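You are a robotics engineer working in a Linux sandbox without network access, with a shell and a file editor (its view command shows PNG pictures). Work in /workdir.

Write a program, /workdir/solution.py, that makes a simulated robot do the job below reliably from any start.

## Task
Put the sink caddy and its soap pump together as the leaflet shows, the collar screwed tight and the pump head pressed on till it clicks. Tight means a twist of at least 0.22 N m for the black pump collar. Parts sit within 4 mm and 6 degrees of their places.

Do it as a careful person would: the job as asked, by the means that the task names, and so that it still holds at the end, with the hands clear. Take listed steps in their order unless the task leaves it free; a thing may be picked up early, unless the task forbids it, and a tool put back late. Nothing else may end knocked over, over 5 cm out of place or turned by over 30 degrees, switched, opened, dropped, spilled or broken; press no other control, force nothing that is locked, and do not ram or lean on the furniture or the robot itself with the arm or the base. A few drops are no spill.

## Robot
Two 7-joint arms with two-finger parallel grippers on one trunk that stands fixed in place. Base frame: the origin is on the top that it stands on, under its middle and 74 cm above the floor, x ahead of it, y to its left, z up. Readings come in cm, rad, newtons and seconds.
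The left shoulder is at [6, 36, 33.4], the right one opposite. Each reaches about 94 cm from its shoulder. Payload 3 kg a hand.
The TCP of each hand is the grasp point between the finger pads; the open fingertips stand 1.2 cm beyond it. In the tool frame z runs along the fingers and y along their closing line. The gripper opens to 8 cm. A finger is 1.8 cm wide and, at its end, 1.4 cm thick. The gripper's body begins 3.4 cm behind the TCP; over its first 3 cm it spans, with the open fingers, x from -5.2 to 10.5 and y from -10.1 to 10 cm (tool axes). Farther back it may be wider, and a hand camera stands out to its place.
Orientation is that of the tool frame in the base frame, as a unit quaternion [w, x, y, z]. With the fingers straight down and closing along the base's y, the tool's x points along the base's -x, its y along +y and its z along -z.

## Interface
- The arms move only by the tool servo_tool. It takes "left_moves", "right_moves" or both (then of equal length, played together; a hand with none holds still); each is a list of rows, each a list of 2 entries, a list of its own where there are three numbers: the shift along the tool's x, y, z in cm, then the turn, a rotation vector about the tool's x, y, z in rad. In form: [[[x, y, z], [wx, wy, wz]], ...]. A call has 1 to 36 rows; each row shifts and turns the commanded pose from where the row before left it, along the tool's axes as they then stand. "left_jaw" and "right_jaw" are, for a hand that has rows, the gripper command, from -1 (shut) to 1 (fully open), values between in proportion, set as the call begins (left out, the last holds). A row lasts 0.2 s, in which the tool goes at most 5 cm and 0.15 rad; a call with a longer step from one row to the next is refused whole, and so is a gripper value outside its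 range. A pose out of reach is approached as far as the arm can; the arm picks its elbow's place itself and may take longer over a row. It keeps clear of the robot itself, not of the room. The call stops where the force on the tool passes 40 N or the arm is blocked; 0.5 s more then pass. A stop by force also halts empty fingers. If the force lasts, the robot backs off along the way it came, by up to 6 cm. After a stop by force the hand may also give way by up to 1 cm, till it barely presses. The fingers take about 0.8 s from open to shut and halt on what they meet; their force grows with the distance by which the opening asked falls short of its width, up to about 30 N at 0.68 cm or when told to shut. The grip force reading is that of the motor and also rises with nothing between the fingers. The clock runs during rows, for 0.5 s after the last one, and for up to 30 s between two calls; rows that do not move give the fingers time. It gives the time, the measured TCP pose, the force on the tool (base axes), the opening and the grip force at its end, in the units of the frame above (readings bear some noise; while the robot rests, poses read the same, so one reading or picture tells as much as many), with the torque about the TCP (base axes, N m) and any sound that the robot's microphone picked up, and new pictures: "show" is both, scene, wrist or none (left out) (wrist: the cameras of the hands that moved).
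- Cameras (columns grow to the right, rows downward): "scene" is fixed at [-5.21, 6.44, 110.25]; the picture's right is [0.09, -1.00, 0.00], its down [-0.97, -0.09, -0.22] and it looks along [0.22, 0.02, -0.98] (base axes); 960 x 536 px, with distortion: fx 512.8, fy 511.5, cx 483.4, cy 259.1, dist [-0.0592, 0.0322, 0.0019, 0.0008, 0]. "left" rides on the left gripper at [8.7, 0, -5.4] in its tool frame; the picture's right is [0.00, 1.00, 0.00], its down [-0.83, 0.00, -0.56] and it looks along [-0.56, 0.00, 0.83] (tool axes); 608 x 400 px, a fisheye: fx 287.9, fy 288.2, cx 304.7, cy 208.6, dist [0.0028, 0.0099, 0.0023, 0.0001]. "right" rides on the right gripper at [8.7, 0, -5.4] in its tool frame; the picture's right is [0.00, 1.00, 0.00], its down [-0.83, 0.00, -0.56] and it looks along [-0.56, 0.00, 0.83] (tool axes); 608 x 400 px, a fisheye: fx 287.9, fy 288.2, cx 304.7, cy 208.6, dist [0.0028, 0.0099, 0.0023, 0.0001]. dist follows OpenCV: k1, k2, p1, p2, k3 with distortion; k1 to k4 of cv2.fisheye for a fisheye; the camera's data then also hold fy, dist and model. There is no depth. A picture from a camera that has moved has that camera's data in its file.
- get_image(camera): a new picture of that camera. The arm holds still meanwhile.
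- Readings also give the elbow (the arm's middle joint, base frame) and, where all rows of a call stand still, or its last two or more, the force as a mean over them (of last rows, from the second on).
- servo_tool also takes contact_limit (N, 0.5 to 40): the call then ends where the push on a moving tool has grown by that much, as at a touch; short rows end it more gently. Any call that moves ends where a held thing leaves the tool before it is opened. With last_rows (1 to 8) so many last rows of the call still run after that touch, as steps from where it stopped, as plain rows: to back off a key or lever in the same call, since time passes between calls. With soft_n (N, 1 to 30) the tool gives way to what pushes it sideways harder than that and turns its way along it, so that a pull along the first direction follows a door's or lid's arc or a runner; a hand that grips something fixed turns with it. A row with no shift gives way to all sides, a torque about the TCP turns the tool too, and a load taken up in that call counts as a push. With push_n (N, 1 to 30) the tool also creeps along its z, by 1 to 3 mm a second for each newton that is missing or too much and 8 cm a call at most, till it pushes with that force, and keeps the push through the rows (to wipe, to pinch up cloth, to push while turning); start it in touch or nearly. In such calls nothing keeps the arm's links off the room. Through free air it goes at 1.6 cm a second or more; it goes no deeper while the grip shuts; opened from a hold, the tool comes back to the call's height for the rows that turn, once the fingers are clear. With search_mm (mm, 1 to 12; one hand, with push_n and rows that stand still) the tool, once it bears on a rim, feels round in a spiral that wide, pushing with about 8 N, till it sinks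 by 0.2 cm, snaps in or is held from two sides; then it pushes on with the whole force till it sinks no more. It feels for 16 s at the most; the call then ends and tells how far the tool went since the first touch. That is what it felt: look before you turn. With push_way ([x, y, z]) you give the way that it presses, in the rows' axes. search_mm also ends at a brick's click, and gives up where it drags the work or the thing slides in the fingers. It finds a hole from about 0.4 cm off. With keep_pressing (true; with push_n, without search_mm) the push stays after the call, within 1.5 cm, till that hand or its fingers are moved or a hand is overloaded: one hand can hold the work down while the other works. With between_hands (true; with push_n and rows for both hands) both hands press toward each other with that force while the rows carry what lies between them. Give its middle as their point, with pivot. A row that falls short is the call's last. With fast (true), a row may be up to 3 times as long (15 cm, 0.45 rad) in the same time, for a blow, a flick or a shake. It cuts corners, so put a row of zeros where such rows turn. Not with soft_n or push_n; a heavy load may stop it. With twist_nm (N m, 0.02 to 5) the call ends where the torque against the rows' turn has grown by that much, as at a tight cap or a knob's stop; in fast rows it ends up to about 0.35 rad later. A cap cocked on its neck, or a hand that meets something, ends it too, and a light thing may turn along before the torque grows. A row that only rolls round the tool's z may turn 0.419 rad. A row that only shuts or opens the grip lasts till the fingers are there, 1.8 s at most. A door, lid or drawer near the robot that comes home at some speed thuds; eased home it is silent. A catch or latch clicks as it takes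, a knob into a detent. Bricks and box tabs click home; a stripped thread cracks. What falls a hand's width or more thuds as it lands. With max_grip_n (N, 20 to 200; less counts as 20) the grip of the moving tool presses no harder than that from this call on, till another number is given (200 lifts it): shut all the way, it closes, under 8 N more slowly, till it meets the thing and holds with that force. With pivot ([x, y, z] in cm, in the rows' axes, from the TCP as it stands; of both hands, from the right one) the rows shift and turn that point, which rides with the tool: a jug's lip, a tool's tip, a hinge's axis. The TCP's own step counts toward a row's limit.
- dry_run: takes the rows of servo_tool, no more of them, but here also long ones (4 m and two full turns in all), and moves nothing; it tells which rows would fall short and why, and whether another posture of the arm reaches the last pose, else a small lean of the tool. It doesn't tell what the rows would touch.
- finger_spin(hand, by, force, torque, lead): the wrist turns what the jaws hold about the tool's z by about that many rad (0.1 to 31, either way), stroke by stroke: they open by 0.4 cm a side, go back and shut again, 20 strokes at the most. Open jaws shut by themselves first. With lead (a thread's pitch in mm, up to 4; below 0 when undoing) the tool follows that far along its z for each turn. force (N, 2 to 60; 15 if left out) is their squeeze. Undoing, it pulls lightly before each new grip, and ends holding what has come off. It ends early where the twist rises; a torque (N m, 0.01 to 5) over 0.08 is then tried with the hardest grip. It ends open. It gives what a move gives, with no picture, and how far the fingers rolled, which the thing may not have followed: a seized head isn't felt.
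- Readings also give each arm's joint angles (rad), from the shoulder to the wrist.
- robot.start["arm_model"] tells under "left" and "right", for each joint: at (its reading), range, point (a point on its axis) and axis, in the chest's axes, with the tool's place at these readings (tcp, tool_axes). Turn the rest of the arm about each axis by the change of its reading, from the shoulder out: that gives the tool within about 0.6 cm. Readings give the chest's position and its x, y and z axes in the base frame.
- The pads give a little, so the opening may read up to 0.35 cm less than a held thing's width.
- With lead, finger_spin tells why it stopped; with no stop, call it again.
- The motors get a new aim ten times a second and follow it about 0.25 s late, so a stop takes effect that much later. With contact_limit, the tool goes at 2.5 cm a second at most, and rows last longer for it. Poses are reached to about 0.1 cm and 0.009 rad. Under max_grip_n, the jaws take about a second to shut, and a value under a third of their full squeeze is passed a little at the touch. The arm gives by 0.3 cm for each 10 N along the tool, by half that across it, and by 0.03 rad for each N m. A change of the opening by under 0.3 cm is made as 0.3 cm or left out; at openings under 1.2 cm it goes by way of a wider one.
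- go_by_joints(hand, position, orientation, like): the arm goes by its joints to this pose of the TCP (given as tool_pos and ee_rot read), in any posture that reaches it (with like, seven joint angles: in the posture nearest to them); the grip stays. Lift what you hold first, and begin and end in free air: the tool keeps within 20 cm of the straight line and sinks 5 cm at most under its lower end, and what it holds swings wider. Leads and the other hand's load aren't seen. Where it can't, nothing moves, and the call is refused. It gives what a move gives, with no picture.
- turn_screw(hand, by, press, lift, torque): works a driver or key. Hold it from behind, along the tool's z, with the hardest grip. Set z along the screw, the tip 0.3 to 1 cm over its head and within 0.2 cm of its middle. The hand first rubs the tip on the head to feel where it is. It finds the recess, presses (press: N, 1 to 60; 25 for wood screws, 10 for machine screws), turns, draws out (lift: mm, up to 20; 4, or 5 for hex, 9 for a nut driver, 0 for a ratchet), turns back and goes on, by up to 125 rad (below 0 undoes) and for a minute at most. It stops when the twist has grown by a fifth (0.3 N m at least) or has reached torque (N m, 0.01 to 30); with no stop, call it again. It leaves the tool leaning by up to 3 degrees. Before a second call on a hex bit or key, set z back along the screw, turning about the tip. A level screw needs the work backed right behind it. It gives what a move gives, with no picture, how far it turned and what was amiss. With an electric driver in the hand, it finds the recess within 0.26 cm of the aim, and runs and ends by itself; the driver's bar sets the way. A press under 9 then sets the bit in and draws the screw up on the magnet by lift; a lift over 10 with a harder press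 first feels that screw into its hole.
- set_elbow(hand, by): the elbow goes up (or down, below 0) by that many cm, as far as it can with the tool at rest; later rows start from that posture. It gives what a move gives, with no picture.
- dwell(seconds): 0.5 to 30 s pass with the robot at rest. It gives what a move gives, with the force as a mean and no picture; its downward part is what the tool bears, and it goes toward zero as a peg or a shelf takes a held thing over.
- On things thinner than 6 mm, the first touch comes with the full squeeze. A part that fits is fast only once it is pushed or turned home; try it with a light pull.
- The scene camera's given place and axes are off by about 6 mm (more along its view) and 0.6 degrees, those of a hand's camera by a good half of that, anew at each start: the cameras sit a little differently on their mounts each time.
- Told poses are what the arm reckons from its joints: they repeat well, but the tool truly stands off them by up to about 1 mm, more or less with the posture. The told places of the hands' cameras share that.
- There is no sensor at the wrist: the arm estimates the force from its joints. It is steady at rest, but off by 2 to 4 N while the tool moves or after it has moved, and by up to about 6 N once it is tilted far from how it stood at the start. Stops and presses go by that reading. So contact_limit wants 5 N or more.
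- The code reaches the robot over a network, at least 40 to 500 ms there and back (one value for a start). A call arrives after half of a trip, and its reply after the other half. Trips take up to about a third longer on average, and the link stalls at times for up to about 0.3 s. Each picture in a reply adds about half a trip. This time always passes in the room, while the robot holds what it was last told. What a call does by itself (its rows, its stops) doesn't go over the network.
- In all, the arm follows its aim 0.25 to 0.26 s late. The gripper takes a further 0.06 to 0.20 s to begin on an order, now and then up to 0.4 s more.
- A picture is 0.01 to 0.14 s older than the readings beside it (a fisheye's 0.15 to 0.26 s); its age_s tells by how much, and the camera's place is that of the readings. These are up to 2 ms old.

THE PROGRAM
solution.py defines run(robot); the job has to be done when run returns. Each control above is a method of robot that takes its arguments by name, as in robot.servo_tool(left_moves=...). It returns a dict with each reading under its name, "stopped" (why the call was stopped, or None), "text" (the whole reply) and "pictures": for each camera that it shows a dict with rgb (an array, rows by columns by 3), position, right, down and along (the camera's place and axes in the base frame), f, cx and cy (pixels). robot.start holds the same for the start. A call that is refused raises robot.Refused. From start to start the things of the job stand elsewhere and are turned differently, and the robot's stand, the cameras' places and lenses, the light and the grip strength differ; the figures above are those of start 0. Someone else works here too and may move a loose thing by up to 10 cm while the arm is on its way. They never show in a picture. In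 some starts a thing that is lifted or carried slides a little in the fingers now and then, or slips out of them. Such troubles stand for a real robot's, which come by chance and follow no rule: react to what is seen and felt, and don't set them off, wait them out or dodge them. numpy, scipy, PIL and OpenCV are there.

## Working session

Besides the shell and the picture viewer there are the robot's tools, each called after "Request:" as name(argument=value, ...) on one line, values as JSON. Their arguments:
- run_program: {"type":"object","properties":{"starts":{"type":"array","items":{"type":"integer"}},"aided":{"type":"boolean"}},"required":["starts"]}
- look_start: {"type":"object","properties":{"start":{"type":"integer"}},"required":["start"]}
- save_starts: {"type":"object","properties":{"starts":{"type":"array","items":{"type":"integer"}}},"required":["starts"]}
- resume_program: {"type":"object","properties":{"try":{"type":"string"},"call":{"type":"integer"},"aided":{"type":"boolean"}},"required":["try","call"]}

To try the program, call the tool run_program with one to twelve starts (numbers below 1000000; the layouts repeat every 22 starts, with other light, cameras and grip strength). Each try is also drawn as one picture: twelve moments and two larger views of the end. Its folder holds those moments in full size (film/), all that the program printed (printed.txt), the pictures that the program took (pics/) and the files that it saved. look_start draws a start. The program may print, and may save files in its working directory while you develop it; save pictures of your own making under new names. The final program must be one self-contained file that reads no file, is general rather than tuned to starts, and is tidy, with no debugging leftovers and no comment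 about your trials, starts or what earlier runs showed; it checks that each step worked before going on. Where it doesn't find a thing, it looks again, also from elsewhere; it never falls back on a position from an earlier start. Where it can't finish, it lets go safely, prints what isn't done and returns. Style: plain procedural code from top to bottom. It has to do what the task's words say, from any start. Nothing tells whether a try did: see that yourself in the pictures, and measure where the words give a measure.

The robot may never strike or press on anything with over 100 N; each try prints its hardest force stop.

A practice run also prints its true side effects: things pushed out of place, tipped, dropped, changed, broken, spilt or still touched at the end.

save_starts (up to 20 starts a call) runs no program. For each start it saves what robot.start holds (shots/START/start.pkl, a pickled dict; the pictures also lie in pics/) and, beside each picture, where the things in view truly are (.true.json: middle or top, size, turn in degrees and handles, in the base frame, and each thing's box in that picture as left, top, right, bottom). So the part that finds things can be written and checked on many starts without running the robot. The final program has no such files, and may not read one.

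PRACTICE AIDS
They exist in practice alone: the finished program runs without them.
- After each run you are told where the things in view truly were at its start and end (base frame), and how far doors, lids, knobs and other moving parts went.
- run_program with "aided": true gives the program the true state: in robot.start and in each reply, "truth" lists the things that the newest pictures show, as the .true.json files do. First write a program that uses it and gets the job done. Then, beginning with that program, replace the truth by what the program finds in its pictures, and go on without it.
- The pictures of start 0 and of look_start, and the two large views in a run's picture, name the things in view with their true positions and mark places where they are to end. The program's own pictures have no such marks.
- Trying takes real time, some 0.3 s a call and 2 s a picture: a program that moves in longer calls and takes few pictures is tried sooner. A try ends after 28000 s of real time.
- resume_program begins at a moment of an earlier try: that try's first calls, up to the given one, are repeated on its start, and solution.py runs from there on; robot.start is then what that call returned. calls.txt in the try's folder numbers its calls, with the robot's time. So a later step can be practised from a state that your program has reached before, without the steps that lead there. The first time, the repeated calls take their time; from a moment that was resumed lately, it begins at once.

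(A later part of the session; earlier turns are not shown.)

```bash
cd /workdir && ls -la src dev runs && wc -l src/* dev/*
```

```text
dev:
total 72
drwxr-xr-x 2 agent agent 4096 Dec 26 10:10 .
drwxr-xr-x 8 agent agent 4096 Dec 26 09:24 ..
-rw-r--r-- 1 agent agent 2111 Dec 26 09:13 base.py
-rw-r--r-- 1 agent agent  313 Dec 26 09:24 build.py
-rw-r--r-- 1 agent agent 3188 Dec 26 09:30 collect.py
-rw-r--r-- 1 agent agent 2909 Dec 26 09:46 data.py
-rw-r--r-- 1 agent agent 2495 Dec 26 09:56 exp1.py
-rw-r--r-- 1 agent agent 3011 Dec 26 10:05 exp2.py
-rw-r--r-- 1 agent agent  793 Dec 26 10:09 exp3.py
-rw-r--r-- 1 agent agent 1461 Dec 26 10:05 fake.py
-rw-r--r-- 1 agent agent 5575 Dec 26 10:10 harness.py
-rw-r--r-- 1 agent agent  301 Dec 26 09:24 lib.py
-rw-r--r-- 1 agent agent 4277 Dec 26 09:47 measure.py
-rw-r--r-- 1 agent agent  982 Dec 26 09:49 parts.py
-rw-r--r-- 1 agent agent  858 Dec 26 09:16 sheet.py
-rw-r--r-- 1 agent agent  995 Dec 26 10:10 wv.py

runs:
total 68
drwxr-xr-x 17 agent agent 4096 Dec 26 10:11 .
drwxr-xr-x  8 agent agent 4096 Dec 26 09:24 ..
drwxr-xr-x  3 agent agent 4096 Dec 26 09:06 002_start1
drwxr-xr-x  4 agent agent 4096 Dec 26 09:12 004_start0
drwxr-xr-x  4 agent agent 4096 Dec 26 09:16 005_start15
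drwxr-xr-x  4 agent agent 4096 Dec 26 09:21 006_start13
drwxr-xr-x  4 agent agent 4096 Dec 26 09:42 007_start13
drwxr-xr-x  4 agent agent 4096 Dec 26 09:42 007_start16
drwxr-xr-x  4 agent agent 4096 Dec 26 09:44 007_start7
drwxr-xr-x  4 agent agent 4096 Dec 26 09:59 008_start0
drwxr-xr-x  4 agent agent 4096 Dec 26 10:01 008_start2
drwxr-xr-x  4 agent agent 4096 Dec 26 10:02 008_start3
drwxr-xr-x  4 agent agent 4096 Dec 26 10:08 009_start11
drwxr-xr-x  4 agent agent 4096 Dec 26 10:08 009_start7
drwxr-xr-x  4 agent agent 4096 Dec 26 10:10 010_start11
drwxr-xr-x  4 agent agent 4096 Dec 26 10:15 011_start11
drwxr-xr-x  4 agent agent 4096 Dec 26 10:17 011_start7

src:
total 84
drwxr-xr-x 2 agent agent  4096 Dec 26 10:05 .
drwxr-xr-x 8 agent agent  4096 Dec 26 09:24 ..
-rw-r--r-- 1 agent agent  1751 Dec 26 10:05 10_geometry.py
-rw-r--r-- 1 agent agent  4828 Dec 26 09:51 20_shapes.py
-rw-r--r-- 1 agent agent  6670 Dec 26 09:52 22_models.py
-rw-r--r-- 1 agent agent  3534 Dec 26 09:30 30_camera.py
-rw-r--r-- 1 agent agent  8875 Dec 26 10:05 35_fit.py
-rw-r--r-- 1 agent agent 11628 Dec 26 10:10 50_arm.py
-rw-r--r-- 1 agent agent  7409 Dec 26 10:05 60_motion.py
-rw-r--r-- 1 agent agent  3756 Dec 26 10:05 65_watch.py
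-rw-r--r-- 1 agent agent  6734 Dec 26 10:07 70_plan.py
-rw-r--r-- 1 agent agent  4928 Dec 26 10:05 80_handle.py
   74 src/10_geometry.py
   82 src/20_shapes.py
   91 src/22_models.py
   72 src/30_camera.py
  160 src/35_fit.py
  202 src/50_arm.py
  185 src/60_motion.py
   71 src/65_watch.py
  133 src/70_plan.py
  104 src/80_handle.py
   49 dev/base.py
    8 dev/build.py
   55 dev/collect.py
   51 dev/data.py
   43 dev/exp1.py
   50 dev/exp2.py
   14 dev/exp3.py
   22 dev/fake.py
   90 dev/harness.py
    5 dev/lib.py
   75 dev/measure.py
   22 dev/parts.py
   15 dev/sheet.py
   15 dev/wv.py
 1688 total
```

```bash
cd /workdir && cat src/10_geometry.py src/20_shapes.py src/22_models.py
```

```text
from types import SimpleNamespace as Record

import cv2
import numpy as np
from scipy.sparse.csgraph import dijkstra
from scipy.spatial import cKDTree
from scipy.spatial.distance import cdist
from scipy.spatial.transform import Rotation

HANDS = ('left', 'right')
OTHER = {'left': 'right', 'right': 'left'}
X, Y, Z = np.eye(3)
DEG = np.pi / 180
world = Record()


class Trouble(Exception):
    """A step did not work out."""


# ---------------------------------------------------------------- poses (4 x 4, cm and rad)

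def unit(v):
    return v / (np.linalg.norm(v, axis=-1, keepdims=True) + 1e-12)


def shift(*xyz):
    pose = np.eye(4)
    pose[:3, 3] = np.ravel(xyz)
    return pose


def turn(vector):
    pose = np.eye(4)
    pose[:3, :3] = cv2.Rodrigues(np.asarray(vector, float))[0]
    return pose


def turn_about(point, vector):
    return shift(point) @ turn(vector) @ shift(-np.asarray(point, float))


def turn_of(pose):
    return Rotation.from_matrix(pose[..., :3, :3]).as_rotvec()


def angle_between(a, b):
    return np.arccos(np.clip(np.sum(unit(a) * unit(b), axis=-1), -1, 1))


def turn_between(a, b):
    """The shortest turn that takes direction a to direction b."""
    return unit(np.cross(a, b)) * angle_between(a, b)


def inverse(pose):
    return np.linalg.inv(pose)


def moved(pose, points):
    return np.asarray(points, float) @ pose[:3, :3].T + pose[:3, 3]


def blend(a, b, part):
    pose = a @ turn(turn_of(inverse(a) @ b) * part)
    pose[:3, 3] = a[:3, 3] + (b[:3, 3] - a[:3, 3]) * part
    return pose


def fingers_down(yaw=0.0, pitch=0.0):
    """Tool axes; with no yaw the camera is on the robot's side, and pitch swings the fingers away from it."""
    return turn(Z * yaw) @ turn(Y * (np.pi - pitch))


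# ---------------------------------------------------------------- shapes of the things

def pieces(length, step):
    return np.maximum(1, np.ceil(length / step)).astype(int)


def skin(rings, colour, step, closed=True):
    """A surface through rings of points: its triangles, and samples of its edges and faces."""
    rings = np.asarray(rings, float)
    rings, ahead = (rings, np.roll(rings, -1, axis=1)) if closed else (rings[:, :-1], rings[:, 1:])
    a, b, c, d = rings[:-1], ahead[:-1], ahead[1:], rings[1:]
    normal = unit(np.cross(c - a, d - b))
    start, end, one, two = (np.concatenate([u.reshape(-1, 3), v.reshape(-1, 3)]) for u, v in (
        (a[1:], a), (b[1:], d), (normal[:-1], np.roll(normal, 1, axis=1)), (normal[1:], normal)))
    length = np.linalg.norm(end - start, axis=1)
    count = pieces(length, step) * ((length > 1e-6) & (angle_between(one, two) > DEG))
    edge = np.repeat(np.arange(len(count)), count)
    along = (np.arange(len(edge)) - np.repeat(np.cumsum(count) - count, count) + 0.5)[:, None]
    span = (end - start)[edge] / count[edge, None]
    faces = []
    for p, q, r, s, n in zip(*(v.reshape(-1, 3) for v in (a, b, c, d, normal))):
        across = pieces(max(np.linalg.norm(q - p), np.linalg.norm(r - s)), step * 1.5)
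        up = pieces(np.linalg.norm(s - p), step * 1.5)
        u, v = (g.reshape(-1, 1) for g in np.meshgrid((np.arange(across) + 0.5) / across, (np.arange(up) + 0.5) / up))
        spot = (p + (q - p) * u) * (1 - v) + (s + (r - s) * u) * v
        area = np.linalg.norm(np.cross(r - p, s - q)) / 2 / len(spot)
        faces.append(np.hstack([spot, np.tile([*n, area, COLOURS.index(colour)], (len(spot), 1))]))
    triangles = np.concatenate([np.stack(t, axis=2).reshape(-1, 3, 3) for t in ((a, b, c), (a, c, d))])
    size = np.linalg.norm(np.cross(triangles[:, 1] - triangles[:, 0], triangles[:, 2] - triangles[:, 0]), axis=1)
    return Record(triangles=triangles[size > 1e-8], faces=np.concatenate(faces),
                  edges=np.stack([start[edge] + span * along, span, one[edge], two[edge]], axis=1))


def lathe(profile, colour, step, at=np.eye(4)):
    """A round body from (radius, height) pairs that run out, up and in again."""
    sides = 32 if step < 0.35 else 16
    angle = (np.arange(sides) + 0.5) * 2 * np.pi / sides
    rings = [np.stack([r * np.cos(angle), r * np.sin(angle), np.full(sides, z)], axis=1) for r, z in profile]
    return skin(moved(at, rings), colour, step)


def prism(levels, colour, step, at=np.eye(4)):
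    """A body from (half length, half width, corner radius, height) levels."""
    rings = []
    for x, y, r, z in levels:
        arc = np.linspace(0, np.pi / 2, 4) if any(level[2] for level in levels) else [0.0]
        rings.append([[sx * (x - r) + r * np.cos(k * np.pi / 2 + t), sy * (y - r) + r * np.sin(k * np.pi / 2 + t), z]
                      for k, (sx, sy) in enumerate(((1, 1), (-1, 1), (-1, -1), (1, -1))) for t in arc])
    return skin(moved(at, rings), colour, step)


def block(x, y, low, high, colour, step, at=np.eye(4)):
    return prism([(0, 0, 0, low), (x, y, 0, low), (x, y, 0, high), (0, 0, 0, high)], colour, step, at)


def pebble(x, y, high, radius, colour, step):
    """A block with rounded edges."""
    arc = [(radius * (1 - np.sin(a)), radius * (1 - np.cos(a))) for a in np.linspace(0.02, np.pi / 2, 4)]
    levels = [(inset, rise) for inset, rise in arc] + [(inset, high - rise) for inset, rise in arc[::-1]]
    return prism([(0, 0, 0, 0)] + [(x - inset, y - inset, radius - inset, z) for inset, z in levels] + [(0, 0, 0, high)], colour, step)


def lid(x, y, z, holes, colour, step):
    """A level face, without edges, that leaves out the holes (middle x, middle y, half length, half width)."""
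    cuts = [np.unique([-half, half] + [hole[k] + side * hole[k + 2] for hole in holes for side in (-1, 1)]) for k, half in enumerate((x, y))]
    strips = []
    for near, far in zip(cuts[1], cuts[1][1:]):
        ends = sorted([-x, x] + [hole[0] + side * hole[2] for hole in holes for side in (-1, 1) if abs((near + far) / 2 - hole[1]) < hole[3]])
        strips += [skin([[[a, near, z], [b, near, z]], [[a, far, z], [b, far, z]]], colour, step, False) for a, b in zip(ends[::2], ends[1::2])]
    return strips


def joined(*parts):
    shape = Record(**{key: np.concatenate([getattr(p, key) for p in parts]) for key in ('triangles', 'faces', 'edges')})
    shape.sharp = angle_between(shape.edges[:, 2], shape.edges[:, 3]) > 40 * DEG
    points = np.concatenate([shape.triangles.reshape(-1, 3), shape.edges[:, 0], shape.faces[:, :3]])
    shape.cloud = points[np.unique(np.round(points / 0.25), axis=0, return_index=True)[1]]
    shape.middle = (points.min(axis=0) + points.max(axis=0)) / 2
    shape.radius = np.linalg.norm(points - shape.middle, axis=1).max()
    return shape


COLOURS = ('pale', 'blue', 'green', 'orange', 'wood', 'gold', 'red', 'black', 'steel', 'stone')
BOARD_TOP, BASE_TOP = 0.8, 2.4
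D = dict(yr0=0.9, yr2=1.09, yz2=11.625, ball=0.656, qi=0.604, qr=0.712, q0=0.052, q1=2.115, kh2=2.179, kr2=1.612, hh2=2.123, hr2=1.105,
         hz1=1.752, hl1=4.357, hz3=1.594, ow=0.692, oh=12.949, rr0=0.304, rz=0.119, rt=20.141, gw=2.796, gl=4.009, gh=1.314, sy=3.627,
         w0=2.196, w6=1.9, wz6=4.0, w7=1.603, wz7=5.521, ew=1.902, el=3.11, eh=2.574, er=0.379, Px=13.734, Py=11.434, ax=8.531,
         ay=-7.186, ar=0.765, ax1=1.003, ay1=-6.967, ar1=1.138, az1=1.511, ax2=-2.984, ay2=-0.473, ar2=1.131, az2=1.568, ax3=-2.964, ay3=6.2,
         ar3=0.75, az3=2.098, tx=1.68, ty=5.492, tcx=9.457, tcy=3.02, vx=0.385, vy=1.371, vz=2.813, vcy=-8.053, vx1=4.955, vx2=-7.066,
         by=9.802, bx=-1.413, bh=2.885, bz=0.731, gx=-1.815, gy=0.777, ghx=2.924, ghy=4.126, gz=1.877, cx=-1.804, cy=-8.819, cr=2.895,
         cz=0.974, sx=3.813, sy1=4.507, sy2=-11.521, sh=0.73, sz=0.333, Bx=5.679, By=14.0, Bz=2.4, bw=2.805, bt=10.005, bc=0.494,
         nr=1.472, ni=1.131, nz=11.578, tr=0.365, tz=6.535, yr=1.09, fz0=10.55, fz1=10.824, fr=1.5, yi=0.744, yz=11.774, pr=0.718,
         pz=0.894, ps=0.455, ph=4.281, kr=1.896, kh=2.783, ki=0.5, hr=1.311, hh=2.333, hsr=0.348, hz=1.72, hl=4.02, hl2=4.704,
         hz2=1.12, oz=11.607, orr=0.567, rr=0.47, rl=18.524, rk=0.849, ur=2.833, ui=2.467, uh=3.992, uf=0.383, sw=0.396, sp=0.586,
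         w1=2.133, wz1=2.824, w2=2.333, wz2=3.674, w3=1.313, wz3=4.491, w4=1.674, wz4=6.502, w5=1.315, wz5=7.112)


def make_shape(name, step):
    """The thing's shape, sampled about every step cm; it stands on z = 0."""
    d = Record(**D)
    if name == 'base':
        holes = [(d.bx, d.by, d.bh, d.bh, d.bz), (d.gx, d.gy, d.ghx, d.ghy, d.gz),
                 (d.sx, d.sy1, d.sh, d.sh, d.sz), (d.sx, d.sy2, d.sh, d.sh, d.sz)]
        hollows = [prism([(x + 0.01, y + 0.01, 0, d.Bz), (x, y, 0, d.Bz), (x, y, 0, floor), (0, 0, 0, floor)], 'green', step, shift(cx, cy, 0))
                   for cx, cy, x, y, floor in holes]
        return joined(prism([(0, 0, 0, 0), (d.Bx, d.By, 0, 0), (d.Bx, d.By, 0, d.Bz), (d.Bx - 0.01, d.By - 0.01, 0, d.Bz)], 'green', step),
                      lathe([(d.cr * 1.42, d.Bz), (d.cr, d.Bz), (d.cr, d.cz), (0, d.cz)], 'green', step, shift(d.cx, d.cy, 0)), *hollows,
                      *lid(d.Bx, d.By, d.Bz, holes + [(d.cx, d.cy, d.cr, d.cr)], 'green', step))
    if name == 'bottle':
        return joined(pebble(d.bw, d.bw, d.bt, d.bc, 'pale', step),
                      lathe([(d.nr, d.bt), (d.nr, d.nz), (d.ni, d.nz), (d.ni, d.bt)], 'pale', step))
    if name == 'barrel':
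        return joined(lathe([(0, 0), (d.tr, 0), (d.tr, d.tz), (d.yr0, d.tz), (d.yr, d.tz + 0.2), (d.yr, d.fz0), (d.fr, d.fz0), (d.fr, d.fz1), (d.yr2, d.fz1),
                             (d.yr2, d.yz), (d.yi + 0.1, d.yz), (d.yi, d.yz2), (d.yi, 7)], 'pale', step))
    if name == 'ball':
        return joined(lathe([(d.ball * np.sin(a), 0.7 - d.ball * np.cos(a)) for a in np.linspace(0, np.pi, 13 if step < 0.35 else 7)], 'steel', step))
    if name == 'spring':
        return joined(lathe([(d.qi, 0.1), (d.qr, d.q0), (d.qr, d.q1), (d.qi, d.q1), (d.qi, 0.1)], 'gold', step))
    if name == 'plunger':
        return joined(lathe([(0, 0), (d.pr, 0), (d.pr, d.pz), (0, d.pz)], 'red', step),
                      lathe([(d.ps, d.pz), (d.ps, d.ph), (0, d.ph)], 'steel', step))
    if name == 'collar':
        return joined(lathe([(1.5, 2), (1.5, 0), (d.kr, 0), (d.kr, d.kh2), (d.kr2, d.kh), (d.ki, d.kh), (d.ki, 2)], 'black', step))
    if name == 'head':
        return joined(lathe([(0, 0), (d.hr, 0), (d.hr, d.hh2), (d.hr2, d.hh), (0, d.hh)], 'steel', step),
                      pipe([[-d.hr, 0, d.hz], [-d.hl, 0, d.hz1], [-d.hl1, 0, d.hz3], [-d.hl2, 0, d.hz2]], d.hsr, 'steel', step))
    if name == 'post':
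        return joined(block(d.ow, d.ow, 0, d.oh, 'wood', step),
                      lathe([(0.69, 0.71), (d.orr, 0.71), (d.orr, -0.71), (0.69, -0.71)], 'wood', step, shift(0, 0, d.oz) @ turn(X * np.pi / 2)))
    if name == 'rail':
        return joined(lathe([(0, 0), (d.rr0, 0), (d.rr, d.rz), (d.rr, d.rl)], 'steel', step),
                      lathe([(0, d.rl), (d.rk, d.rl), (d.rk, d.rt - 0.15), (d.rk - 0.15, d.rt), (0, d.rt)], 'black', step))
    if name == 'cup':
        return joined(lathe([(0, 0), (d.ur, 0), (d.ur, d.uh), (d.ui, d.uh), (d.ui, d.uf), (0, d.uf)], 'orange', step))
    if name == 'grid':
        return joined(block(d.gw, d.gl, 0, d.sp, 'wood', step),
                      *[block(d.gw, d.sw, d.sp, d.gh, 'wood', step, shift(0, y, 0)) for y in np.linspace(-d.sy, d.sy, 5)])
    if name == 'brush':
        return joined(lathe([(0, 0), (d.w0, 0), (d.w1, d.wz1), (d.w2, d.wz1), (d.w2, d.wz2), (d.w6, d.wz6), (d.w3, d.wz3), (d.w7, d.wz7), (d.w4, d.wz4), (d.w5, d.wz5), (0, d.wz5)], 'wood', step))
    if name == 'stone':
        return joined(pebble(d.ew, d.el, d.eh, d.er, 'stone', step))
    if name in ('pump board', 'caddy board'):
        plate = block(d.Px, d.Py, 0, BOARD_TOP, 'blue', step)
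        plate.triangles = plate.triangles[:0]
    if name == 'pump board':
        return joined(plate, *[lathe([(r, BOARD_TOP), (r, z), (r - 0.3, z), (r - 0.3, BOARD_TOP)], 'blue', step, shift(x, y, 0))
                               for x, y, r, z in ((d.ax, d.ay, d.ar, 5), (d.ax1, d.ay1, d.ar1, d.az1), (d.ax2, d.ay2, d.ar2, d.az2), (d.ax3, d.ay3, d.ar3, d.az3))])
    if name == 'caddy board':
        return joined(plate, block(d.tx, d.ty, BOARD_TOP, 2.8, 'blue', step, shift(d.tcx, d.tcy, 0)),
                      *[block(d.vx, d.vy, BOARD_TOP, d.vz, 'blue', step, shift(x, d.vcy, 0)) for x in (d.vx1, d.vx2)])
    if name == 'leaflet':
        return joined(block(0.2, 21, 0, 32.7, 'pale', step, turn(Y * 0.63)))


def pipe(path, radius, colour, step):
    """A round bar along a path in the x-z plane, closed at its end."""
    angle = (np.arange(16 if step < 0.35 else 8) + 0.5)[:, None] * np.pi / (8 if step < 0.35 else 4)
    rings = [point + radius * (np.cos(angle) * Y + np.sin(angle) * np.cross(way, Y))
             for point, way in zip(np.array(path), unit(np.gradient(path, axis=0)))]
    return skin(rings + [rings[0] * 0 + path[-1]], colour, step)


def make_thing(name, pose):
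    kind = name.rstrip(' 12')
    if kind not in SHAPES:
        fine, rough = (0.5, 1.5) if kind in ('pump board', 'caddy board', 'leaflet') else (0.25, 0.6)
        SHAPES[kind] = make_shape(kind, fine), make_shape(kind, rough)
    return Record(name=name, kind=kind, shape=SHAPES[kind][0], rough=SHAPES[kind][1], pose=pose, hand=None)


SHAPES = {}
```

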